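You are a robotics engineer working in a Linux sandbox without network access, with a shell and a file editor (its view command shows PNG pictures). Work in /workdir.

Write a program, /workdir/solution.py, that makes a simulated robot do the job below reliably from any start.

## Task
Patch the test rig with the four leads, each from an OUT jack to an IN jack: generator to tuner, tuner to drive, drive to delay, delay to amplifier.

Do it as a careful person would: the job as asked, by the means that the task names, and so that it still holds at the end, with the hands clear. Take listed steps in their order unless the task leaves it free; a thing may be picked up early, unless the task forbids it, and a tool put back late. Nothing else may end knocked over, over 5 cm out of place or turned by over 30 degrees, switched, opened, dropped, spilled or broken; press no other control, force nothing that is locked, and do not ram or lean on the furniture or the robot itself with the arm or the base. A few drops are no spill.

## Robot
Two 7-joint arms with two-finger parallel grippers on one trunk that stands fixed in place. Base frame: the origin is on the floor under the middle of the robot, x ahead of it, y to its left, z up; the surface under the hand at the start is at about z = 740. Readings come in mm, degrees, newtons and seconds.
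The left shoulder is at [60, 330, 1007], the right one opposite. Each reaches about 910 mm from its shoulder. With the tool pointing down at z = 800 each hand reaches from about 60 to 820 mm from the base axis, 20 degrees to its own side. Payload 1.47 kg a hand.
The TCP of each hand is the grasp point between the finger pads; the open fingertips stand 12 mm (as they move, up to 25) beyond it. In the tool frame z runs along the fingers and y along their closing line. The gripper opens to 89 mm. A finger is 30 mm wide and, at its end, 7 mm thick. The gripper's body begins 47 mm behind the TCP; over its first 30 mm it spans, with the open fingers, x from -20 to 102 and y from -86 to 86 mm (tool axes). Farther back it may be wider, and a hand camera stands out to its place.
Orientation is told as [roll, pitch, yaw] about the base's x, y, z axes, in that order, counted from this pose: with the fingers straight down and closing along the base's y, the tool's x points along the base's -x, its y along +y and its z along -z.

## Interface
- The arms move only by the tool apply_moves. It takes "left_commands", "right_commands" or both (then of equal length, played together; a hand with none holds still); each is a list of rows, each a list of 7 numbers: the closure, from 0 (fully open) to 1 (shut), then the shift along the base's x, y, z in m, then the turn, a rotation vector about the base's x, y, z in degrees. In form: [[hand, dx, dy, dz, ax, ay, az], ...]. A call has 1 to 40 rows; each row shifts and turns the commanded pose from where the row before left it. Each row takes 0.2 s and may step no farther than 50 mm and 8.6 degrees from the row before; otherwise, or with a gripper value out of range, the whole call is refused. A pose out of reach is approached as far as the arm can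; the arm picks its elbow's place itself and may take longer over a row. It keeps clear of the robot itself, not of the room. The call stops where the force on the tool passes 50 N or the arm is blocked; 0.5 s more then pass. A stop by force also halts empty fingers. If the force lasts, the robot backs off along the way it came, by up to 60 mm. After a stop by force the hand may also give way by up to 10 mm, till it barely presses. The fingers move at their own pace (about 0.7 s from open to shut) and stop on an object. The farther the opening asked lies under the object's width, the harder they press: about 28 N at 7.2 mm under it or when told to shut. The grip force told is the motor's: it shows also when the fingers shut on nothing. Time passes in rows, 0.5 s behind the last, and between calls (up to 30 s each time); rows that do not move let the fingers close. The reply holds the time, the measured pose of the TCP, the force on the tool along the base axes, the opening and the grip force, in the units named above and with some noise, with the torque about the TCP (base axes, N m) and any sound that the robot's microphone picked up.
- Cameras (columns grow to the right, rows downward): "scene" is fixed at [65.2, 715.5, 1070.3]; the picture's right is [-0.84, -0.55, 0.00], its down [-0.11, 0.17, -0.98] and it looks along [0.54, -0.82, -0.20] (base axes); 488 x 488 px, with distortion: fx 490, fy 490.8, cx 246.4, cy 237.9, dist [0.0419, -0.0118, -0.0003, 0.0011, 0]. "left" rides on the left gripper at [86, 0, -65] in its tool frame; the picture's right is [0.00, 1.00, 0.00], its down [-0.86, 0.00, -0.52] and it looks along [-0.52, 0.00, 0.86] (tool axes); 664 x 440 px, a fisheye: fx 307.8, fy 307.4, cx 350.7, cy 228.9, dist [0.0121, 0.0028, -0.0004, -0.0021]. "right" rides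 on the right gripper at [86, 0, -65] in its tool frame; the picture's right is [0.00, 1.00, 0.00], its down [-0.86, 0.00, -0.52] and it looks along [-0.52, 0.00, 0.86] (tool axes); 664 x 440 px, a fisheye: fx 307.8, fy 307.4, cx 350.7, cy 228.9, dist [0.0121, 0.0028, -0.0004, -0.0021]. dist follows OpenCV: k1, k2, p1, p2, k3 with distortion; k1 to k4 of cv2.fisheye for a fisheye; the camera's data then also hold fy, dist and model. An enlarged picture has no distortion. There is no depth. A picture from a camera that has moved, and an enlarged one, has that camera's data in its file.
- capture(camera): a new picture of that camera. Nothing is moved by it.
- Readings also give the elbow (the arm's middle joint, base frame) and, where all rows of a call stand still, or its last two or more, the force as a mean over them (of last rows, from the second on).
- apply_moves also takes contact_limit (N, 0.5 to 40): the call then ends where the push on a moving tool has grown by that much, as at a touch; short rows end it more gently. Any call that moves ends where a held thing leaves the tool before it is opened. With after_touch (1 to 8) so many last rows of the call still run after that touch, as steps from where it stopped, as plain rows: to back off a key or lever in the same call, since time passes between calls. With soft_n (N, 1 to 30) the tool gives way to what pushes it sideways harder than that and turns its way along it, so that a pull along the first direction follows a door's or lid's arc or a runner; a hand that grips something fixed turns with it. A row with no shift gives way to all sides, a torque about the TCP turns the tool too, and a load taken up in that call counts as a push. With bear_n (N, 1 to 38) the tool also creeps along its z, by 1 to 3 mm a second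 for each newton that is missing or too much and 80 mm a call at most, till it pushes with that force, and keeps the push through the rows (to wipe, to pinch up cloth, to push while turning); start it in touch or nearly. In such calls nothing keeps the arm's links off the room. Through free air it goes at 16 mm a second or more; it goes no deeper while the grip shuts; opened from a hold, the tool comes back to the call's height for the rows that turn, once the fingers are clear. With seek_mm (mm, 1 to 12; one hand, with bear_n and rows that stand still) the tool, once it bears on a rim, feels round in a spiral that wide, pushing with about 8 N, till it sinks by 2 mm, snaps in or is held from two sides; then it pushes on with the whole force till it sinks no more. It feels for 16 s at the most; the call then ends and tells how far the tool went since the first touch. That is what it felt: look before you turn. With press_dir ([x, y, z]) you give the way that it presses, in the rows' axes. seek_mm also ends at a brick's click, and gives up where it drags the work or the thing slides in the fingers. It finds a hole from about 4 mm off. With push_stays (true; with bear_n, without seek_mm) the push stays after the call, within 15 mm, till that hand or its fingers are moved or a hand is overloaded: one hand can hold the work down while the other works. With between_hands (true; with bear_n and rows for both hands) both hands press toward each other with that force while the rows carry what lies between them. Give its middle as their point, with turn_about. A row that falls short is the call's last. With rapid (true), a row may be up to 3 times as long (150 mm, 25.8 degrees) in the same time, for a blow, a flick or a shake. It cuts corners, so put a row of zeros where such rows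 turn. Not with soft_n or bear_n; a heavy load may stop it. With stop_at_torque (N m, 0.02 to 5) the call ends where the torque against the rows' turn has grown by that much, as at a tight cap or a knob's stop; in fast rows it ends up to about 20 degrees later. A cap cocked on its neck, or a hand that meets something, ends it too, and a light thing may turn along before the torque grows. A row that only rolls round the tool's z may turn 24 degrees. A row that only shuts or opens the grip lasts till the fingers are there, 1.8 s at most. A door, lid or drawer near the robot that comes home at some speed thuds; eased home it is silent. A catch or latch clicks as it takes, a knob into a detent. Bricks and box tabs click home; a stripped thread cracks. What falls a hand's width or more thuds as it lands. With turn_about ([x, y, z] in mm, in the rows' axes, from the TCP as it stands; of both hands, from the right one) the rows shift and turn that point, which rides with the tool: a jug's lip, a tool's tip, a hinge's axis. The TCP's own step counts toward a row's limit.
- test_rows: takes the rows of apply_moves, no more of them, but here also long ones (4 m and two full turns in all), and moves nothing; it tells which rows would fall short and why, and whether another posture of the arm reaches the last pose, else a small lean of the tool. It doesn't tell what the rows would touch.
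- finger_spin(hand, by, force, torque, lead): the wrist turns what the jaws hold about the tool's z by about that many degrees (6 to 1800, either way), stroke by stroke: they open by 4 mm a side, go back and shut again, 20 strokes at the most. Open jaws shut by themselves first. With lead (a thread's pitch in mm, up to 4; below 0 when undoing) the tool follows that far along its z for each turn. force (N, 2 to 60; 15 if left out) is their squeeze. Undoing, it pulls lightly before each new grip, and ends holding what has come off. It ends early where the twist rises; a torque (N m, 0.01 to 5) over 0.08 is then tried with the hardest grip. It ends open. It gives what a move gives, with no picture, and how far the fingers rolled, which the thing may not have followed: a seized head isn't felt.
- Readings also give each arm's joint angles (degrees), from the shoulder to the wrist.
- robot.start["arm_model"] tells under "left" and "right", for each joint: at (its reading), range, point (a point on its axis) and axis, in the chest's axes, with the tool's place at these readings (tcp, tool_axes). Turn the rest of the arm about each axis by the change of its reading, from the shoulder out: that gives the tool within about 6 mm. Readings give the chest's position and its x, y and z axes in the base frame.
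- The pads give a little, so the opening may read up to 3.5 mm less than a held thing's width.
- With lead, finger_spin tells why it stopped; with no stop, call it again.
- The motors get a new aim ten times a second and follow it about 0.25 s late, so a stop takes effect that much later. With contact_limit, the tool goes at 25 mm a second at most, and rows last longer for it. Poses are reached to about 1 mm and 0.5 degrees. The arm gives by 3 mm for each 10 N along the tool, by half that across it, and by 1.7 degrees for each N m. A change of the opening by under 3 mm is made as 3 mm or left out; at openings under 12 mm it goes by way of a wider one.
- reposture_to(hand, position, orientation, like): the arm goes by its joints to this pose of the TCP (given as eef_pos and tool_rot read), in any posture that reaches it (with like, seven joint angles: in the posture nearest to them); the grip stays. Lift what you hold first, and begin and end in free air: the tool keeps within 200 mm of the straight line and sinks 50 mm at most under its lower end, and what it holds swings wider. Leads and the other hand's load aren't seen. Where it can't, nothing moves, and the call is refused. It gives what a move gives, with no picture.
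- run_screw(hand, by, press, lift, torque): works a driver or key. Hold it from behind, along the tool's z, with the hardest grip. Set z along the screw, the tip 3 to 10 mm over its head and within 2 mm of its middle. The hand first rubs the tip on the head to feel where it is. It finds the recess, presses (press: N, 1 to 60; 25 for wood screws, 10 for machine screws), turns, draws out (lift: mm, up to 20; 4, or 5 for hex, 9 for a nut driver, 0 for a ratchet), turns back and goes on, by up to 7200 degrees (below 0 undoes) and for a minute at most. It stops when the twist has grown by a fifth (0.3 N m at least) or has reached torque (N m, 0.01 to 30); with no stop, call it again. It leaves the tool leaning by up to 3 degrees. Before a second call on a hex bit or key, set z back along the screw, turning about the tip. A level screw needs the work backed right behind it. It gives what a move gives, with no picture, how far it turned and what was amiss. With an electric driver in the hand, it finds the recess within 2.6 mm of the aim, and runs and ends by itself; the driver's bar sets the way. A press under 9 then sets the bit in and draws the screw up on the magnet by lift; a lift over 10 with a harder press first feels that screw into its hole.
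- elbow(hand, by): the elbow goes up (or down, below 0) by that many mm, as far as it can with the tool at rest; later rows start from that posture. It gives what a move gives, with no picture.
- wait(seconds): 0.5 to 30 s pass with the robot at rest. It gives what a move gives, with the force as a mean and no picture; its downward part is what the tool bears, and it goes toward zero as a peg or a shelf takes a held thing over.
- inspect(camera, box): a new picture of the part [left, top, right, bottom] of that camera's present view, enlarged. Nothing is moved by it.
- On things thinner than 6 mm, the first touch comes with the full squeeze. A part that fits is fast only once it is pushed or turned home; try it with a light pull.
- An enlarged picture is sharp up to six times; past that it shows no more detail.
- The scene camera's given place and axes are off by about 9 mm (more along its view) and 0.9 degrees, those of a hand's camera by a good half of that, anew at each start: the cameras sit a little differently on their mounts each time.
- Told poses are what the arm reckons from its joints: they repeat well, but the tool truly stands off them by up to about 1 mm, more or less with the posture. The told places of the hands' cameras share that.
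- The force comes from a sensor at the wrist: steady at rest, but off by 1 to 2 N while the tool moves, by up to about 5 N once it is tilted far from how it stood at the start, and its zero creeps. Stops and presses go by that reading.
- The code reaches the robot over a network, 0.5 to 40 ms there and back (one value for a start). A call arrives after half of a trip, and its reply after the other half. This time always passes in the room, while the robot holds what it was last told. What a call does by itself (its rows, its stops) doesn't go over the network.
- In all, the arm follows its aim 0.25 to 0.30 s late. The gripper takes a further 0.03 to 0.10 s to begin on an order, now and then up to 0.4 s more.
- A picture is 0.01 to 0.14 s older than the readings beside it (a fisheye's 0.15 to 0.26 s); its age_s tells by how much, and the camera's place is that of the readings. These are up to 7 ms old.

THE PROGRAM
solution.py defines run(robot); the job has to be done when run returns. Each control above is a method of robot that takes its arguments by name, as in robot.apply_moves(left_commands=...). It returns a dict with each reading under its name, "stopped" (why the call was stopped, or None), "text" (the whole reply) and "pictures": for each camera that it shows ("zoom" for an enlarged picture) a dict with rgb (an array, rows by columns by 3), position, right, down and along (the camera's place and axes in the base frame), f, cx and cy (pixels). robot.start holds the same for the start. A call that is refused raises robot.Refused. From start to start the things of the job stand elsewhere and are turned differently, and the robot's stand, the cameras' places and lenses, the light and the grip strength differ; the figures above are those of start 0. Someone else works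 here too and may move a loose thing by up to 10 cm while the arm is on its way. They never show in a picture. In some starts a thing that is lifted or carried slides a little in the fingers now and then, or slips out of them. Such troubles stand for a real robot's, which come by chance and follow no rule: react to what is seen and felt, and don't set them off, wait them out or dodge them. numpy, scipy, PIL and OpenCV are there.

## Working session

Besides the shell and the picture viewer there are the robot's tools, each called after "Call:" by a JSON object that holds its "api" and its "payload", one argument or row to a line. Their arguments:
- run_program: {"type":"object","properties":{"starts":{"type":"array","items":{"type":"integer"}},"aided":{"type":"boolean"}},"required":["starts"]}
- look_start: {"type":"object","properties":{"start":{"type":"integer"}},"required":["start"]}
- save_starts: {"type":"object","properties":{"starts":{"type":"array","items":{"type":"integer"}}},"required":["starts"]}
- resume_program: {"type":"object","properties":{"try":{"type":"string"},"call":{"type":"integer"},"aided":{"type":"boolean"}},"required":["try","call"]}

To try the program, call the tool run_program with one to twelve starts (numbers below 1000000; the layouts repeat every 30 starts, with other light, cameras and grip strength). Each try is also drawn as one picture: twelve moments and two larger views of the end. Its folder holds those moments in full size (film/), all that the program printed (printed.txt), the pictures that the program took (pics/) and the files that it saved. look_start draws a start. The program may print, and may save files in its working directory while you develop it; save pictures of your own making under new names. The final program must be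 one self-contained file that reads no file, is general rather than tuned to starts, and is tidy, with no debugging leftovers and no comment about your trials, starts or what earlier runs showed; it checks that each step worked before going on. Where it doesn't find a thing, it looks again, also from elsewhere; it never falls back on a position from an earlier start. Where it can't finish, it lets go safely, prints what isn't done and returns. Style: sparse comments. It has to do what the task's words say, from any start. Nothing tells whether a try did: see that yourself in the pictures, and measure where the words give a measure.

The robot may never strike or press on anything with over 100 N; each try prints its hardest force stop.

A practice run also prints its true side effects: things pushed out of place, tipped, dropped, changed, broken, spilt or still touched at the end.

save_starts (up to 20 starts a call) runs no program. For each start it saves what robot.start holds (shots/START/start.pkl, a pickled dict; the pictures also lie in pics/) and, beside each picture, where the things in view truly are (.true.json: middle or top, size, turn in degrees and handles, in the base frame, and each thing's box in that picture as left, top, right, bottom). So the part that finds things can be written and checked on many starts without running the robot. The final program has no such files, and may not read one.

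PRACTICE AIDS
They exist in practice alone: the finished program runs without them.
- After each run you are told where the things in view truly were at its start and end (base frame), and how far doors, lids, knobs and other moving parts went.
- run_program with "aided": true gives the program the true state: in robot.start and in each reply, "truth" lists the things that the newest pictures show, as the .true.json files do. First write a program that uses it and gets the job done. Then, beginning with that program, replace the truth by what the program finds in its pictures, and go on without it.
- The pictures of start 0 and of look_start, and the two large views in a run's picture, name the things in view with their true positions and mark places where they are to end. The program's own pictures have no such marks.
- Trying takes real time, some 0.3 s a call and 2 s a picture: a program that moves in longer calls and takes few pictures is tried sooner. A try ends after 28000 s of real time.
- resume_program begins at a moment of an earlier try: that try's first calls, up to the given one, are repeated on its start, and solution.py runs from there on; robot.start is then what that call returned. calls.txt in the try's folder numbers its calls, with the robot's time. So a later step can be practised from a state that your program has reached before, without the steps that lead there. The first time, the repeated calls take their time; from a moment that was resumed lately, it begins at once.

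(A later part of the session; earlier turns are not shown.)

```bash
cd /workdir && cat src/e_job.py
```

```text
@dataclass
class Grasp:
    """Fingers round a point of something that lies on the bench, their tips lift above the bench."""
    point: np.ndarray
    yaw: float
    pitch: float
    opening: float
    lift: float = 0.0

    @property
    def angles(self):
        return 0.0, self.pitch, self.yaw

    @property
    def place(self):
        lean = np.radians(abs(self.pitch))
        height = BENCH + self.lift + FINGER_LENGTH * np.cos(lean) + FINGER_HALF_WIDTH * np.sin(lean)
        down = tool_axes(self.angles)[:, 2]
        return self.point + down * (height - self.point[2]) / down[2]

    def pose(self, above=0.0):
        return self.place + above * UP, self.angles

    def lack(self, clutter):
        """How much room is missing for the fingers."""
        return max(self.opening / 2 + FINGER_ROOM - room(clutter, self.point, self.yaw), 0.0)


class Patcher:
    def __init__(self, hands, links):
        self.hands, self.links = hands, links
        self.jacks = [jack for link in links for jack in link]
        self.amplifier = links[-1][1]
        self.failures, self.moves = dict.fromkeys(COLOURS, 0), dict.fromkeys(COLOURS, 0)
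        self.bumps = []
        self.random = np.random.default_rng(0)

    def use(self, hand):
        for other in self.hands:
            if other is not hand:
                other.park()
        return hand

    def by_nearness(self, y):
        return sorted(self.hands, key=lambda hand: -hand.side * y)

    def pitch_for(self, jack):
        return AMPLIFIER_PITCH if jack is self.amplifier else PITCH

    def clearance(self, rig, place, angles):
        """How far the gripper keeps off the board, the pedals and the amplifier."""
        points = place + GRIPPER_CORNERS @ tool_axes(angles).T
        height = points[:, 2] - BENCH
        top = np.where(points[:, 1] < self.amplifier.y + 40, AMPLIFIER_HEIGHT, PEDAL_HEIGHT)
        return (rig.distance(points) - np.where(height < 30, BOARD_DEPTH, 0))[height < top].min(initial=99.0)

    def whim(self, colour):
        """A random cost that grows with a lead's troubles, so that the same try is not repeated."""
        return self.random.uniform(0, 15 * (self.failures[colour] + self.moves[colour]) + 1)

    def bumps_near(self, point):
        return sum(np.linalg.norm((point - bump)[:2]) < 18 for bump in self.bumps)

    # Looking and choosing

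    def stands_in_jack(self, plug, bench):
        point = bench.view.hit(bench.view.project(plug.at(GRASP_AT)), bench.rig.at(0.0), UP)
        return bench.rig.distance(point) < 55 and any(
            jack.colour == plug.colour and abs(point[1] - jack.y) < 12 for jack in self.jacks)

    def clutter(self, bench, plug, others):
        """What the picture shows round a plug, and the plugs in the jacks with the stiff ends of their cables."""
        rig = bench.rig
        ends = [rig.at(jack.y + aside) - out * rig.normal
                for jack in self.jacks if jack.colour for out in range(0, 80, 4) for aside in (-4, 0, 4)]
        return np.array([*bench.clutter(plug, others), *ends]).reshape(-1, 3)

    def overview(self, shift):
        """The loose plugs, each with the clutter round it."""
        sightings = []
        for hand in self.hands:
            self.use(hand).travel([540 + shift[0], (140 + shift[1]) * hand.side, BENCH + 260], (0, 10, 0))
            bench = Bench(hand.look(), hand.rig)
            for colour in COLOURS:
                sightings += [(score - abs(plug.centre[1] - bench.view.position[1]) / 800, plug, bench)
                              for plug, score in bench.plugs(colour) if not self.stands_in_jack(plug, bench)]
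        loose = {}
        for _, plug, bench in sorted(sightings, key=lambda s: -s[0]):
            kin = [other for other in loose if other.colour == plug.colour]
            seated = sum(jack.colour == plug.colour for jack in self.jacks)
            if len(kin) + seated < 2 and all(np.linalg.norm(other.centre - plug.centre) > 13 for other in kin):
                loose[plug] = bench
        return {plug: self.clutter(bench, plug, loose) for plug, bench in loose.items()}

    def assign(self, loose):
        """Each lead's link: the one it has begun, or else one near where it lies."""
        links = {jack.colour: link for link in self.links for jack in link if jack.colour}
        fresh = [colour for colour in COLOURS if colour not in links and any(p.colour == colour for p in loose)]
        free = [link for link in self.links if not any(jack.colour for jack in link)]
        if fresh and free:
            lead_y = [[np.mean([p.centre[1] for p in loose if p.colour == colour])] for colour in fresh]
            link_y = [[np.mean([jack.y for jack in link])] for link in free]
            for i, k in zip(*linear_sum_assignment(cdist(lead_y, link_y, "sqeuclidean"))):
                links[fresh[i]] = free[k]
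        return links

    def choose(self, loose):
        """The plug and jack to join next, or None: first what is begun, lies free and covers no other plug."""
        blocked = {plug: Grasp(plug.at(GRASP_AT), plug.yaw, PITCH, PLUG_OPENING).lack(clutter) > 0
                   for plug, clutter in loose.items()}
        options = []
        for colour, link in self.assign(loose).items():
            plugs = sorted((p for p in loose if p.colour == colour), key=lambda p: p.centre[1])
            jacks = sorted((jack for jack in link if not jack.colour), key=lambda jack: jack.y)
            low, high = sorted(jack.y for jack in link)
            covered = sum(low - 25 < p.centre[1] < high + 25 for p in loose if p.colour != colour)
            pairs = zip(plugs, jacks) if len(plugs) == len(jacks) else itertools.product(plugs, jacks)
            for plug, jack in pairs:
                cost = 100 * blocked[plug] + 30 * (self.failures[colour] + self.moves[colour])
                if len(jacks) == 2:
                    inward = (jack.y - plug.centre[1]) * (1 if jack is jacks[0] else -1)
                    cost += 110 + 20 * covered + 30 * sum(blocked[p] for p in plugs) + 0.5 * np.clip(inward, 0, 100)
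                options.append((cost, plug, jack))
        return min(options, key=lambda option: option[0])[1:] if options else None

    def study(self, rough):
        """A close look from above, or else from the sides; gives the plug, its cable and the clutter."""
        hand = self.use(self.by_nearness(rough.centre[1])[0])
        hand.opening = FULL_OPENING
        for aside in (0, 80, -80):
            hand.travel([np.clip(rough.centre[0] + 10, 380, 600), rough.centre[1] + aside * hand.side, BENCH + 200], (0, 10, 0))
            bench = Bench(hand.zoom(rough.at(-40.0), 160), hand.rig)
            plugs = [plug for colour in COLOURS for plug, _ in bench.plugs(colour)]
            near = [p for p in plugs if p.colour == rough.colour and np.linalg.norm(p.centre - rough.centre) < 25]
            if near:
                plug = fit_plug([bench.view], min(near, key=lambda p: np.linalg.norm(p.centre - rough.centre)), LYING)[0]
                cable = bench.view.hit(bench.view.project(bench.cable(plug)), (BENCH + CABLE_RADIUS) * UP, UP)
                return plug, cable, self.clutter(bench, plug, plugs)
        raise Setback(f"the {rough.colour} plug is no longer where it was")

    # Taking and putting down

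    def grip(self, hand, grasp, least_width):
        """Feels down to the bench, or to just over the cables on it, and shuts."""
        hand.move(*grasp.pose(hand.position[2] - grasp.place[2]), step=10)
        touched = hand.feel(grasp.place - (0 if grasp.lift else 2) * UP, 3)
        if hand.position[2] > grasp.place[2] + 2.5:
            self.bumps.append(grasp.point)
            raise Setback("something is under the fingers")
        hand.move([*grasp.place[:2], hand.position[2] + 0.6 if touched else grasp.place[2]], step=2)
        hand.set_opening(0)
        if not least_width < hand.width < 15.5:
            raise Setback(f"the fingers shut to {hand.width:.1f} mm")

    def take_plug(self, hand, plug, grasp, least_fit):
        """Looks again from just above, and takes the plug by its barrel; gives it in the tool frame."""
        along = (grasp.point - plug.centre) @ plug.direction
        hand.opening = grasp.opening
        hand.travel(*grasp.pose(HOVER))
        seen, fits = fit_plug([hand.zoom(plug.at(GRASP_AT), 80)], plug, LYING, reach=6.0)
        if fits.mean() < least_fit:
            self.bumps.append(grasp.point)
            raise Setback(f"the {plug.colour} plug is not clearly in sight")
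        grasp.point, grasp.yaw = seen.at(along), grasp.yaw + np.clip(wrap(seen.yaw - plug.yaw), -3, 3)
        self.grip(hand, grasp, 11.5)
        point, direction = hand.axes.T @ (grasp.point - hand.position), unit(hand.axes.T @ seen.direction * [1, 0, 1])
        return Plug(plug.colour, point * [1, 0, 1] - along * direction, direction)

    def take_cable(self, hand, colour, grasp):
        hand.opening = grasp.opening
        hand.travel(*grasp.pose(HOVER))
        view, aside = hand.zoom(grasp.point, 60), np.arange(-7, 7.1, 0.25)
        strip = Plug(colour, grasp.point, heading(grasp.yaw)).at(*np.meshgrid(np.arange(-5.0, 6), aside))
        profile = view.sample(tint(view.rgb, colour), strip).mean(1)
        if profile.max() < 0.4:
            raise Setback(f"the {colour} cable is no longer where it was")
        grasp.point = grasp.point + np.average(aside, weights=profile ** 2) * heading(grasp.yaw + 90)
        self.grip(hand, grasp, 0.8)

    # Making room

    def holds(self, plug, cable, clutter):
        """Places on the barrel or the cable to take hold of, best first."""
        tall, options = clutter[clutter[:, 2] > BENCH + 10], []
        for along in np.arange(-32.0, 9, 4):
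            grasp = Grasp(plug.at(along), plug.yaw, 0.0, PLUG_OPENING)
            cost = abs(along - GRASP_AT) + 15 * grasp.lack(tall) + 100 * (room(clutter, grasp.point, plug.yaw) < 5)
            if grasp.lack(clutter):
                grasp.lift = OVER_CABLES
                cost += 20 + grasp.lack(clutter)
            options.append((cost, grasp))
        for k in range(5, len(cable) - 3, 2):
            way = cable[k - 3] - cable[k + 3]
            grasp = Grasp(cable[k], np.degrees(np.arctan2(way[1], way[0])), 0.0, CABLE_OPENING)
            options.append((55 + k + 15 * grasp.lack(clutter), grasp))
        options.sort(key=lambda option: option[0] + 50 * self.bumps_near(option[1].point) + self.whim(plug.colour))
        return [grasp for _, grasp in options]

    def free_places(self, plug, jack, clutter, rig):
        """Poses in which the plug would lie clear and within reach of its jack, best first."""
        tied = [rig.at(other.y) - 46 * rig.normal for other in self.jacks if other.colour == plug.colour]
        low, high = min(self.amplifier.y - 100, plug.centre[1]), max(self.jacks[0].y + 40, plug.centre[1])
        yaws, options = {np.clip(plug.yaw, -most, most) for most in (0, 15, 30)}, []
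        for back, y, yaw in itertools.product(range(75, 260, 12), plug.centre[1] + np.arange(-156, 157, 12), yaws):
            centre = rig.at(y) - back * rig.normal - (rig.z - BENCH - PLUG_RADIUS) * UP
            goal = Plug(plug.colour, centre, heading(yaw))
            if low <= y <= high and all(np.linalg.norm(goal.at(PLUG_TAIL) - end) < LEAD_SPAN for end in tied):
                cost = (3 * max(34 - room(clutter, goal.at(GRASP_AT), yaw, 28), 0) + 0.3 * abs(wrap(yaw - plug.yaw))
                        + 0.15 * np.linalg.norm(centre - plug.centre) + 0.1 * back + 0.2 * max(abs(y - jack.y) - 80, 0))
                options.append((cost + self.whim(plug.colour) / 2, goal))
        return [goal for _, goal in sorted(options, key=lambda option: option[0])]

    def ways_to_move(self, hand, plug, holds, places):
        """Pairs of a hold and where to bring it. A cable is just drawn back, with the plug in its wake."""
        for hold in holds:
            along = (hold.point - plug.centre) @ plug.direction
            if hold.opening == PLUG_OPENING:
                goals = [Grasp(p.at(along), plug.yaw + wrap(p.yaw - plug.yaw), 0.0, 0.0, hold.lift) for p in places[:40:10]]
            else:
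                length = np.linalg.norm(hold.point - plug.at(GRASP_AT))
                goals = [Grasp(hold.point - min(length, 80) * heading(hold.yaw), hold.yaw, 0.0, 0.0)]
            for goal, flip in itertools.product(goals, (0, 180)):
                yaw = hand.unwound(hold.yaw + flip)
                way = replace(hold, yaw=yaw), replace(goal, yaw=yaw + goal.yaw - hold.yaw)
                if all(self.clearance(hand.rig, *g.pose()) > 5 and -60 < hand.side * g.yaw < 260 for g in way):
                    yield way

    def make_room(self, plug, cable, clutter, around, jack):
        """Moves a plug that cannot be plugged in as it lies to a better place."""
        holds = self.holds(plug, cable, clutter)
        places = self.free_places(plug, jack, np.r_[clutter, around], self.hands[0].rig)
        for hand in self.by_nearness(plug.centre[1]):
            for start, end in itertools.islice(self.ways_to_move(self.use(hand), plug, holds, places), 40):
                if hand.reaches([start.pose(CLEAR_HEIGHT - BENCH), start.pose(), end.pose()]):
                    return self.carry(hand, plug, clutter, start, end)
        raise Setback(f"there is no hold on the {plug.colour} lead")

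    def carry(self, hand, plug, clutter, start, end):
        if start.opening == PLUG_OPENING:
            self.take_plug(hand, plug, start, 0.35)
            drawn = self.drawn_out(hand, plug, clutter)
            path = [(drawn, None), (drawn + 22 * UP, None), end.pose(28)]
        else:
            self.take_cable(hand, plug.colour, start)
            path = [start.pose(8), end.pose(8)]
        hand.follow(path, 5, contact_limit=CARRY_FORCE)
        let_go(hand)

    def drawn_out(self, hand, plug, clutter):
        """Where the hand has the plug off the bench, and out from under any cable across its pin."""
        crossed = room(clutter, plug.at(22.0), plug.yaw) < 8
        return hand.position - 45 * crossed * plug.direction + 6 * UP

    # Plugging in

    def plug_grasp(self, hand, plug, jack):
        """A grasp from which this hand can bring the plug to the jack, or None."""
        for askew in (0, 8):
            yaw = hand.unwound(plug.yaw + askew * hand.side)
            grasp = Grasp(plug.at(GRASP_AT), yaw, self.pitch_for(jack), PLUG_OPENING + 0.55 * askew)
            home = hand.rig.at(jack.y) - 20 * hand.rig.normal + 20 * UP
            spare = (grasp.place, (0, grasp.pitch, yaw - 3 * hand.side))
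            if (abs(yaw) < 150 and self.clearance(hand.rig, *grasp.pose()) > 5
                    and hand.reaches([grasp.pose(CLEAR_HEIGHT - BENCH), spare, (home, (0, grasp.pitch, hand.rig.yaw))])):
                return grasp
        return None

    def aim(self, hand, held, point):
        """The pose that puts the held plug's tip on the point, square to the rig."""
        x, y, z = held.direction
        angles = (0.0, np.degrees(np.arctan2(-z, -x)), hand.rig.yaw - np.degrees(np.arcsin(y)))
        return point - tool_axes(angles) @ held.at(PLUG_TIP), angles

    def route(self, hand, held, jack, drawn):
        """The way from the bench over the other plugs to just before the jack."""
        normal = hand.rig.normal
        before, square = self.aim(hand, held, hand.rig.at(jack.y) - 15 * normal)
        over = before - 12 * normal + 38 * UP
        lifted = np.array([min(drawn[0] - 8, over[0] - 5), drawn[1], over[2]])
        return [(drawn, None), (lifted, None), (over, square), (before, square)]

    def push(self, hand, held, rest):
        """Pushes the plug in step by step, giving way to side loads, and eases off; tells how deep its tip got."""
        normal, commanded, enough = hand.rig.normal, hand.position, PUSH_FORCE
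        hand.snapped = False
        for _ in range(50):
            tip = hand.axes @ held.at(PLUG_TIP)
            depth = -hand.rig.distance(hand.position + tip)
            force, torque = hand.load - rest
            thrust = -force @ normal
            side, twist = force + thrust * normal, torque + np.cross(tip / 1000, thrust * normal)
            if hand.snapped:
                enough = min(enough, thrust + 7)
            most = enough if depth > ENTERED else 10.0
            if thrust > most or depth > DEEPEST or self.clearance(hand.rig, hand.position, hand.angles) < 1:
                break
            shift = (2.0 if np.linalg.norm(side) < 3 and thrust < most - 8 else 0.9) * normal + GIVE * side
            commanded = commanded + shift
            if not hand.nudge(shift, TURN_GIVE * twist):
                return depth
        hand.nudge(hand.position - commanded)
        return depth

    def insert(self, hand, held, jack):
        """Aims by what the camera shows of plug and hole, and pushes; feels for the hole if the tip misses it."""
        normal = hand.rig.normal
        for seek in (3, 5, 8):
            hole = hand.rig.at(jack.y)
            view = hand.zoom(hole - 45 * normal, 85)
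            held = see_held(hand, held, view)
            seen = fit_hole(view, hole, normal)
            hole = hole if seen is None else seen
            hand.move(*self.aim(hand, held, hole - 9 * normal), step=5, contact_limit=CARRY_FORCE)
            hand.move(hole - 6 * normal - hand.axes @ held.at(PLUG_TIP), step=5, contact_limit=CARRY_FORCE)
            rest = hand.load
            hand.feel(hand.position + 12 * normal, 4, step=1)
            hand.play(hand.still(3))
            depth = self.push(hand, held, rest)
            if depth < ENTERED and hand.width > 10:
                hand.play(hand.still(5), bear_n=8, seek_mm=seek, press_dir=normal.tolist(),
                          turn_about=(hand.axes @ held.at(PLUG_TIP)).tolist())
                hand.play(hand.still(3))
                depth = self.push(hand, held, rest)
            if depth >= ENTERED or hand.width < 10:
                jack.colour = held.colour
                return
            hand.move(hand.position - (depth + 10) * normal, step=5)
            hand.move(*self.aim(hand, held, hole - 15 * normal), step=5)
        raise Setback(f"the {held.colour} plug did not find the {jack.name} jack")

    def release(self, hand):
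        hand.set_opening(26)
        hand.nudge(-6 * hand.rig.normal)
        hand.feel(hand.position - 8 * hand.rig.normal + 40 * UP, CARRY_FORCE, step=5)
        hand.rise()

    def gap(self, hand, jack):
        """How far the plug stands out from home, or None where none is in the jack."""
        normal, hole = hand.rig.normal, hand.rig.at(jack.y)
        for back, aside in ((50, 0), (75, 25), (75, -25)):
            hand.travel(hole - back * normal + aside * np.cross(UP, normal) + 105 * UP, (0, PITCH, hand.rig.yaw))
            view = hand.zoom(hole - 30 * normal, 75)
            fitted = [fit_plug([view], Plug(jack.colour, hole - (PLUG_SHOULDER + out) * normal, normal), SEATED)
                      for out in (0, 7, 14, 21)]
            plug, fits = max(fitted, key=lambda fit: fit[1].mean())
            if fits.mean() > 0.55:
                return hand.rig.distance(plug.at(PLUG_SHOULDER))
        return None

    def press_home(self, hand, jack, gap):
        """Takes a plug that stands in its jack anew and pushes it."""
        normal = hand.rig.normal
        direction = tool_axes((0, self.pitch_for(jack), 0)).T @ heading(0)
        held = Plug(jack.colour, np.array([0, 0, 17.0]) + 16 * direction, direction)
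        place, angles = self.aim(hand, held, hand.rig.at(jack.y) + (PLUG_TIP - PLUG_SHOULDER - gap) * normal)
        hand.opening = 26
        hand.travel(place - 10 * normal + 45 * UP, angles)
        hand.move(place, step=2.5, contact_limit=4)
        rest = hand.load
        hand.set_opening(0)
        if hand.width > 10:
            self.push(hand, held, rest)
            jack.gap_limit = 6.0
        self.release(hand)

    def confirm(self, hand, jack):
        """Looks whether the plug is home; presses it if it was not heard to snap, or has come out since."""
        jack.home = False
        for _ in range(3):
            gap = self.gap(hand, jack)
            if gap is None:
                colour, jack.colour, jack.gap_limit = jack.colour, None, -np.inf
                raise Setback(f"the {colour} plug is not in the {jack.name} jack")
            if gap < jack.gap_limit:
                jack.home, jack.gap_limit = True, gap + 2
                return
            self.press_home(hand, jack, gap)
        raise Setback(f"the plug does not go home in the {jack.name} jack")

    def connect(self, rough, jack, around):
        """Brings the plug into the jack, or first to a place where it can be taken."""
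        plug, cable, clutter = self.study(rough)
        for hand in self.by_nearness((plug.centre[1] + jack.y) / 2):
            grasp = self.plug_grasp(self.use(hand), plug, jack)
            if grasp:
                break
        if grasp is None or grasp.lack(clutter) or self.bumps_near(grasp.point) or self.failures[plug.colour] % 3 == 2:
            self.make_room(plug, cable, clutter, around, jack)
            self.moves[plug.colour] += 1
            self.failures[plug.colour], self.bumps = 0, []
            return
        held = self.take_plug(hand, plug, grasp, 0.6)
        hand.follow(self.route(hand, held, jack, self.drawn_out(hand, plug, clutter)), 5, contact_limit=CARRY_FORCE)
        self.insert(hand, held, jack)
        jack.gap_limit = 4.5 if hand.snapped else -np.inf
        self.release(hand)
        self.check([jack])
        self.failures[plug.colour] = self.moves[plug.colour] = 0

    def check(self, jacks):
        for jack in sorted(jacks, key=lambda jack: jack.y):
            self.confirm(self.use(self.by_nearness(jack.y)[0]), jack)

    def step(self):
        """Does the next thing that is left to do."""
        for shift in ((0, 0), (-110, 60), (30, -90), (-40, 160)):
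            loose = self.overview(shift)
            choice = self.choose(loose)
            if choice:
                plug, jack = choice
                try:
                    return self.connect(plug, jack, loose[plug])
                except Setback:
                    self.failures[plug.colour] += 1
                    raise
        raise Setback("no loose plug is in sight")

    def work(self):
        for _ in range(40):
            try:
                for hand in self.hands:
                    let_go(hand)
                    hand.park()
                self.check(jack for jack in self.jacks if jack.colour and not jack.home)
                if all(jack.home for jack in self.jacks):
                    return self.check(self.jacks)
                self.step()
            except Setback as setback:
                print("Trying again:", setback)


def let_go(hand):
    """Lays what the hand holds on the bench, opens and rises."""
    if hand.opening == 0:
        if hand.width > 2:
            short = 90 - hand.rig.distance(hand.position)
            if short > 0 and hand.position[2] > BENCH + 60:
                hand.insist(hand.position - short * hand.rig.normal, 5)
            hand.insist(np.array([*hand.position[:2], BENCH + FINGER_LENGTH + 2]), 15)
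        hand.set_opening(26)
        hand.feel(hand.position + 25 * UP, CARRY_FORCE, step=5)
        hand.set_opening(40)
    hand.rise()


def run(robot):
    hands = [Hand(robot, "right"), Hand(robot, "left")]
    links = None
    try:
        for hand in hands:
            hand.park()
        links = survey(hands)
        Patcher(hands, links).work()
    except Setback as setback:
        print("Giving up:", setback)
    finally:
        for hand in hands:
            try:
                let_go(hand)
                hand.park()
            except Setback as setback:
                print("Not clear:", setback)
        undone = [f"{source} to {sink}" for k, (source, sink) in enumerate(zip(CHAIN, CHAIN[1:]))
                  if not links or not all(jack.home for jack in links[k])]
        print("Not done: " + ", ".join(undone) if undone else "All four leads are patched.")
```

```bash
cd /workdir && cat dev/hooks.py dev/stress.py dev/exp_unhook.py dev/resume.py dev/sum.sh dev/tr.sh
```

```text
# ---- dev hooks ----
import pickle, sys, time, traceback
_F=open('trace.txt','w') if __name__!='solution' or True else None
def print(*a):
    import builtins; builtins.print(*a,file=_F,flush=True)
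    if str(a[0]).startswith(('Not done','real','All','Giving','Not clear')): builtins.print(*a)
LOG=[]; TRUTH=[None]; SPY=[None]; HANDS=[]
np.set_printoptions(precision=1,suppress=True,linewidth=200)
def _caller():
    f=sys._getframe(2)
    while f and f.f_code.co_name in('look','zoom','g','w','play','follow','move','feel','travel','rise','nudge','_n2','<listcomp>'): f=f.f_back
    return f.f_code.co_name
class Spy:
    def __init__(s,r): s.r=r; s.start=r.start; s.Refused=r.Refused; s.n=0; s.last=r.start
    def __getattr__(s,k):
        f=getattr(s.r,k)
        def g(**a):
            if s.n==850: s.n+=1; raise SystemError('dev call limit')
            o=f(**a); s.n+=1
            if k in('capture','inspect'):
                TRUTH[0]=o.get('truth'); pic=dict(list(o['pictures'].values())[0])
                png=cv2.imencode('.png',pic.pop('rgb'),[cv2.IMWRITE_PNG_COMPRESSION,1])[1]
                LOG.append(dict(n=s.n,tag=_caller(),hand=a['camera'],pic=pic,png=png,truth=o.get('truth'),read={k:v for k,v in s.last.items() if k not in('pictures','truth','arm_model')}))
            elif k!='test_rows':
                s.last=o; h=a.get('hand') or ('left' if 'left_commands' in a else 'right')
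                if k=='reposture_to': print(f'  [{s.n}] reposture',h,np.array(o[h+'_joint angles']).round())
                ex=[l[:90].replace('the ','') for l in o['text'].split('\n') if not l.startswith(('left_','right_','time','chest','left joints','right joints','stops so far'))]
                if ex: print(f'  [{s.n}]',_caller(),h[0],np.array(o[h+'_eef_pos']),np.array(o[h+'_tool_rot']),'F',np.array(o[h+'_force']),'w',o[h+'_grip_width'],ex)
            return o
        return g
def _fmt(a):
    if isinstance(a,Plug): return f'{a.colour}{a.centre}y{a.yaw:.0f}' if a.centre[2]>100 else f'held{a.centre}{np.degrees(a.direction)}'
    if isinstance(a,Hand): return a.name[0]
    if isinstance(a,Jack): return f'{a.name}@{a.y:.0f}'
    if isinstance(a,Grasp): return f'G{a.point}y{a.yaw:.0f}o{a.opening:.0f}'
    if isinstance(a,(tuple,list)): return '('+' '.join(_fmt(x) for x in a)+')'
    if isinstance(a,dict): return ' '.join(f'{k.colour[0]}{k.centre[:2].round().astype(int)}y{k.yaw:.0f}r{room(v,k.at(GRASP_AT),k.yaw):.0f}' for k,v in sorted(a.items(),key=lambda kv:kv[0].centre[1]))
    if isinstance(a,(float,np.floating)): return f'{a:.1f}'
    if isinstance(a,(bool,np.bool_,int,str)) or a is None: return str(a)
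    return '.'
def _trace(owner,name,args=True):
    f=getattr(owner,name) if owner else globals()[name]
    def w(*a,**k):
        r=f(*a,**k); print(f'[{SPY[0].n}]',name,*([_fmt(x) for x in a[1:]] if args else []),'->',_fmt(r)); return r
    setattr(owner,name,w) if owner else globals().__setitem__(name,w)
for _n in('overview','choose','study','gap','press_home'): _trace(Patcher,_n,_n in('gap','press_home'))
_carry=Patcher.carry
def _c(s,hand,plug,clutter,a,b):
    print(f'[{SPY[0].n}] carry',hand.name[0],_fmt(plug),'along %.0f'%((a.point-plug.centre)@plug.direction),_fmt(a),'lift',a.lift,'to',_fmt(b)); return _carry(s,hand,plug,clutter,a,b)
Patcher.carry=_c
PROF=[]; STEPS=[]
_nudge=Hand.nudge
def _n2(s,*a):
    f=sys._getframe(1).f_locals
    if 'depth' in f: PROF.append((f['depth'],f['thrust'],np.linalg.norm(f['side']),s.snapped,a[0])); STEPS.append((s.name,SPY[0].n,len(PROF),f['depth'],s.position,f['commanded']-a[0] if 'shift' in f and a[0] is f['shift'] else f['commanded'],f['force'],f['torque'],f['twist'],s.angles,s.snapped))
    return _nudge(s,*a)
Hand.nudge=_n2
_push=Patcher.push
def _p(s,hand,*a):
    PROF.clear(); r=_push(s,hand,*a); print(f'[{SPY[0].n}] push',hand.name[0],'depth %.1f'%r,'snap' if hand.snapped else 'NOSNAP',hand.angles,'n',len(PROF),'peak %.0f side %.0f'%(max([p[1] for p in PROF]+[0]),max([p[2] for p in PROF]+[0])),'snapat',['%.1f'%p[0] for p in PROF if p[3]][:1],'back',PROF[-1][4] if PROF else '','F',(hand.load-a[1])[0],'\n   PROF',' '.join('%.0f:%.0f/%.0f'%p[:3] for p in PROF)); return r
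Patcher.push=_p
_mo=match_outline
SC=[]
def match_outline(*a):
    r=_mo(*a); SC.append(round(float(r[1]),2)); return r

_sh=see_held
def see_held(hand,held,view):
    LOG[-1]['held']=(held.colour,held.centre,held.direction)
    T=[t for t in TRUTH[0] or [] if t['name']==held.colour+' plug']; tip=lambda p:p.centre+38*p.direction
    if T:
        t=min(T,key=lambda t:np.linalg.norm(np.array(t['centre'])-hand.position-hand.axes@held.centre))
        d=heading(t['yaw']+90,t['tilt']-90); tt=np.array(t['centre'])+38*d
        print('   true-nominal tip',tt-hand.position-hand.axes@tip(held),'yaw',t['yaw']+90,'tilt',t['tilt'],'w',hand.width)
    SC.clear(); r=_sh(hand,held,view)
    print('   seen-nominal tip',hand.axes@(tip(r)-tip(held)),'dir',np.degrees(hand.axes@r.direction)[1:],SC)
    return r
_hi=Hand.__init__
def _init(s,*a): _hi(s,*a); HANDS.append(s)
Hand.__init__=_init
_run=run
def run(robot):
    SPY[0]=Spy(robot); t0=time.time()
    try: _run(SPY[0])
    except Exception as e: print('Giving up CRASH',repr(e)[:150]); print(traceback.format_exc())
    finally:
        print('real',round(time.time()-t0),'calls',SPY[0].n)
        pickle.dump(STEPS,open('steps.pkl','wb'))
        pickle.dump(dict(log=LOG,mount={h.name:h.mount for h in HANDS},rig={h.name:(h.rig.x,h.rig.slope,h.rig.z) for h in HANDS if h.rig}),open('log.pkl','wb'))

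# ---- dev stress: lets the plug fall on some carries ----
_route=Patcher.route; _RS=[None,0]
def _r(s,hand,held,jack,drawn):
    path=_route(s,hand,held,jack,drawn)
    if _RS[0] is None: _RS[0]=np.random.default_rng(int(abs(SPY[0].start['left_eef_pos'][0])*10))
    if _RS[1]<4 and _RS[0].random()<0.4:
        _RS[1]+=1; k=_RS[0].choice([2,2,3]); t=_RS[0].uniform(0.3,1)
        a,b=path[k-1],path[k]; A=hand.angles if a[1] is None else np.array(a[1])
        hand.follow(path[:k]+[(a[0]+t*(b[0]-a[0]),A+t*(np.array(b[1])-A))],5,contact_limit=CARRY_FORCE)
        hand.set_opening(24); hand.play(hand.still(4)); hand.set_opening(0)
        print('DROPPED at',hand.position,hand.width)
        raise Setback('test drop')
    return path
Patcher.route=_r

def _exp(robot):
    hands=[Hand(robot,'right'),Hand(robot,'left')]; survey(hands); h=hands[1]; h.opening=0
    def show(l,pic=True):
        print(l,h.position,h.angles,'F',h.load[0],'w',h.width)
        if pic: h.look()
    show('start')
    h.feel(h.position+15*heading(h.angles[2]),8); show('slack')
    h.set_opening(26); show('open')
    for i in range(14):
        t=h.feel(np.array([*h.position[:2],1000]),4,5.0); show('rise %s'%t)
        if not t: break
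        F=h.load[0]*[1,1,0]
        if np.linalg.norm(F)>1.0:
            h.feel(h.position+20*unit(F),8,5.0); show('yield',False)
_run=_exp
# resume.py RUN name=colour ... : builds solution.py that goes on from a moment of RUN
import sys,pickle,re,subprocess
run=sys.argv[1]; d=pickle.load(open(f'/workdir/runs/{run}/log.pkl','rb'))
subprocess.run(['/workdir/build.sh'])
tr=open(f'/workdir/runs/{run}/trace.txt').read()
ys={m[0]:float(m[1]) for m in re.findall(r'(\w+ (?:IN|OUT))@(-?\d+)',tr)}
NOM={'generator OUT':220,'drive IN':130,'drive OUT':90,'tuner IN':22,'tuner OUT':-18,'delay IN':-86,'delay OUT':-126,'amplifier IN':-208}
sh=sum(ys[k]-NOM[k] for k in ys)/len(ys); ys={k:ys.get(k,NOM[k]+sh) for k in NOM}
call=int(sys.argv[2]); seated={}
last=None
for l in tr.split('\n'):
    m=re.match(r'\[(\d+)\] choose -> \((\w+)\[.* (\w+ (?:IN|OUT))@',l)
    if m: last=(m[3],m[2])
    m=re.match(r'\[(\d+)\] gap',l)
    if m and int(m[1])<=call and last and last[0] in l: seated[last[0]]=last[1]
print(seated)
open('/workdir/solution.py','a').write(f'''

_MOUNT={ {k:v.tolist() for k,v in d['mount'].items()} }
_RIG={ {k:tuple(map(float,v)) for k,v in d['rig'].items()} }
def survey(hands):
    for h in hands: h.mount=np.array(_MOUNT[h.name]); h.rig=Rig(*_RIG[h.name])
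    ys={ys}; seated={seated}
    J=lambda n:Jack(n,ys[n],seated.get(n),n in seated,4.5 if n in seated else -np.inf)
    return [[J(a+' OUT'),J(b+' IN')] for a,b in zip(CHAIN,CHAIN[1:])]
_run2=run
class _R:
    def __init__(s,r):
        s.r=r; s.start=dict(r.wait(seconds=0.5)); s.start['pictures']={{h:r.capture(camera=h)['pictures'][h] for h in('left','right')}}
    def __getattr__(s,k): return getattr(s.r,k)
def run(robot): _run2(_R(robot))
''')
#!/bin/sh
# notable events of the runs with this prefix
for d in /workdir/runs/$1_*; do r=$(basename $d); echo "== $r"; sh /workdir/dev/tr.sh $r ${2:-160} | grep -v "nominal\|overview ->\|choose ->\|gap [lr] .* -> -\?[012]\.\|depth .* snap \|^real\|^All\|reposture\|let_go.*TOUCH" | uniq | head -${3:-14}; done
#!/bin/sh
# condensed trace: tr.sh RUN [width]
grep -v "grip [lr] .*force on tool changed\|PROF\|study ->\|push [lr] \[.*heard: snap'\]" runs/$1/trace.txt | sed "s/stopped in row//; s/ (\(left\|right\) hand)//; s/it sank and bears again.*/sank/; s/\(left\|right\) tool went since first touch/went/; s/  */ /g; s/ 746.9//g; s/force on tool changed by as much as was asked.*/TOUCH/" | cut -c1-${2:-190}
```

```bash
cd /workdir && ls runs | tail -20; sh dev/tr.sh 030_start74 200 | awk '/^ *\[(24[0-9]|25[0-9]|26[0-9]|27[0-9]|28[0-9]|29[0-5])\]/' | head -50; echo; sh dev/tr.sh 030_start83 200 | awk '/^ *\[(53[0-9]|54[0-9]|55[0-9])\]/' | head -30; echo;  sh dev/tr.sh 030_start72 200 | awk '/^ *\[(54[0-9]|55[0-9]|56[0-9]|57[0-9])\]/' | head -30
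```

```text
024_start55
024_start56
024_start57
024_start58
024_start59
025_start44
026_start44
027_start44
028_start57
029_start57
030_start60
030_start62
030_start65
030_start72
030_start74
030_start75
030_start83
030_start87
031_start74
032_start74
[245] overview -> p[ 591 -253]y-20r40 p[ 628 -150]y-5r10 g[ 574 -129]y-10r13 g[584 -58]y-5r40 y[667 11]y-20r0
[245] choose -> (yellow[667.3 10.5]y-20 drive IN@129)
[249] carry l yellow[665.8 10.]y-13 along -143 G[522.9 24.7 742.3]y-33o14 lift 0.0 to G[455.7 68.1 742.3]y-33o0
 [256] carry l [483.5 51.5 775.3] [ 0.3 -0.6 -33. ] F [ 3.1 -1.4 0.3] w 3.6 [' 15: TOUCH
 [261] let_go l [485. 50.5 874.2] [ 0.2 -0.5 -33.2] F [ 5.3 -3.6 -2.6] w 39.6 [' 18: TOUCH
 [263] let_go l [485.5 50.1 878.9] [ 0. -1.1 -33.5] F [ 7.1 -4.7 -3.7] w 51.5 [' 2: TOUCH
 [265] park l [494.4 81.3 903.8] [ -1.7 -3.1 -31.2] F [0.3 1.6 1.1] w 76.7 [' 3: force on tool passed its limit at 68 N (readings']
 [266] reposture left [ -89. 48. 113. 106. -43. 95. -151.]
[271] overview -> p[ 591 -253]y-20r40 p[ 628 -150]y-5r10 g[ 574 -129]y-10r13 g[584 -58]y-5r40 y[656 37]y-5r12
[271] choose -> (yellow[656. 37.2]y-5 drive IN@129)
[275] carry l yellow[653.5 37.6]y-8 along -139 G[519.4 83.2 742.3]y-2o14 lift 0.0 to G[439.5 86.6 742.3]y-2o0
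 [282] carry l [503.3 80.6 775.8] [-0.1 -0.4 -2.5] F [ 3.1 -2.4 0.4] w 3.2 [' 8: TOUCH
 [287] let_go l [504.5 82.7 877.4] [-0.3 -0.5 -2.1] F [ 4.7 -1.8 -3. ] w 40.3 [' 18: TOUCH
 [289] park l [520.7 117.6 900.1] [-1.5 -2.5 -0.5] F [ 16.8 -14.9 -12.8] w 54.0 [' 3: force on tool passed its limit at 77 N (readings']
 [290] reposture left [ -49. 43. 85. 113. -47. 66. -126.]
 [290] park l [536.7 135. 912.3] [-2.4 -3.5 -0.4] F [ 25.2 -29.1 -23.8] w 55.4 ['stopped: force on tool passed its limit at 75 N (readings are from']
 [291] park l [539.6 136. 911.8] [-2.3 -4.4 0.3] F [ 17.7 -21.3 -19. ] w 67.3 [' 2: force on tool passed its limit at 61 N (readings']
 [292] reposture left [ -49. 42. 85. 113. -48. 65. -126.]
 [292] park l [545.7 140.3 913.6] [-2. -4.8 0.8] F [ 16.9 -22.2 -19.4] w 69.5 ['stopped: force on tool passed its limit at 58 N (readings are from']

[532] overview -> g[608 -36]y-45r7 g[662 118]y-5r0
[532] choose -> (green[662. 117.8]y-5 drive OUT@192)
[536] carry l green[660.3 117.6]y-3 along -88 G[572.5 130.9 742.3]y-18o14 lift 0.0 to G[499.3 154.7 742.3]y-18o0
 [543] carry l [526.7 146.9 775.5] [ -0.2 -0.4 -17.8] F [ 2.3 -1.4 0.2] w 3.9 [' 15: TOUCH
 [548] let_go l [530.2 149.2 838.6] [ 0. -0.7 -17.8] F [ 4.9 -0.8 -1.9] w 40.2 [' 12: TOUCH
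 [550] let_go l [534.4 152.5 846.1] [ -0.1 -1.2 -17.6] F [ 4.3 -0.8 -2.4] w 50.3 [' 4: TOUCH
 [552] let_go l [542.7 158.3 847.4] [ 0. -1.5 -17.1] F [ 8.4 -1.3 -5.4] w 80.3 [' 3: TOUCH
 [554] let_go l [547.1 162.8 846.9] [ 0.1 -1.7 -17. ] F [ 5.9 -0.6 -3.9] w 88.9 [' 3: TOUCH
 [556] let_go l [548.2 163. 856.2] [ 0.1 -1.9 -16.8] F [ 0.2 -1. -0.7] w 90.5 [' 4: TOUCH
 [558] let_go l [553. 169.5 875.1] [ 1. -2.4 -15.5] F [ 4.1 0.8 -3.4] w 88.1 [' 5: TOUCH

[545] overview -> g[ 641 -111]y-25r9 g[650 28]y0r1
[545] choose -> (green[650. 28.]y0 drive OUT@91)
[549] carry l green[642.7 28.8]y-4 along -57 G[585.9 32.9 742.3]y-8o14 lift 0.0 to G[541.1 39. 742.3]y-8o0
 [561] let_go l [545.6 42.4 855. ] [ 0.2 -0.8 -7.5] F [ 3.2 0.5 -0.1] w 39.3 [' 15: TOUCH
 [563] let_go l [551.1 46. 867.7] [ 0.3 -1.3 -7.3] F [ 5. 0. -2.] w 51.6 [' 5: TOUCH
 [565] let_go l [558.3 51.7 866.3] [ 0.6 -1.6 -6.6] F [ 6.9 -0.1 -3.6] w 81.3 [' 3: TOUCH
 [567] let_go l [562.2 54.3 866. ] [ 0.7 -1.9 -6.1] F [ 4.6 0. -2.2] w 88.5 [' 3: TOUCH
 [569] let_go l [566.2 57. 871.9] [ 0.8 -2.2 -5.6] F [ 5. -0.1 -3.2] w 88.5 [' 3: TOUCH
 [571] let_go l [569. 59.8 875.6] [ 1. -2.4 -5.2] F [ 5.2 -0.8 -3.8] w 87.9 [' 2: TOUCH
[578] overview -> g[ 639 -107]y-20r13 g[610 41]y10r9
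[578] choose -> (green[609.8 40.8]y10 drive OUT@91)
```

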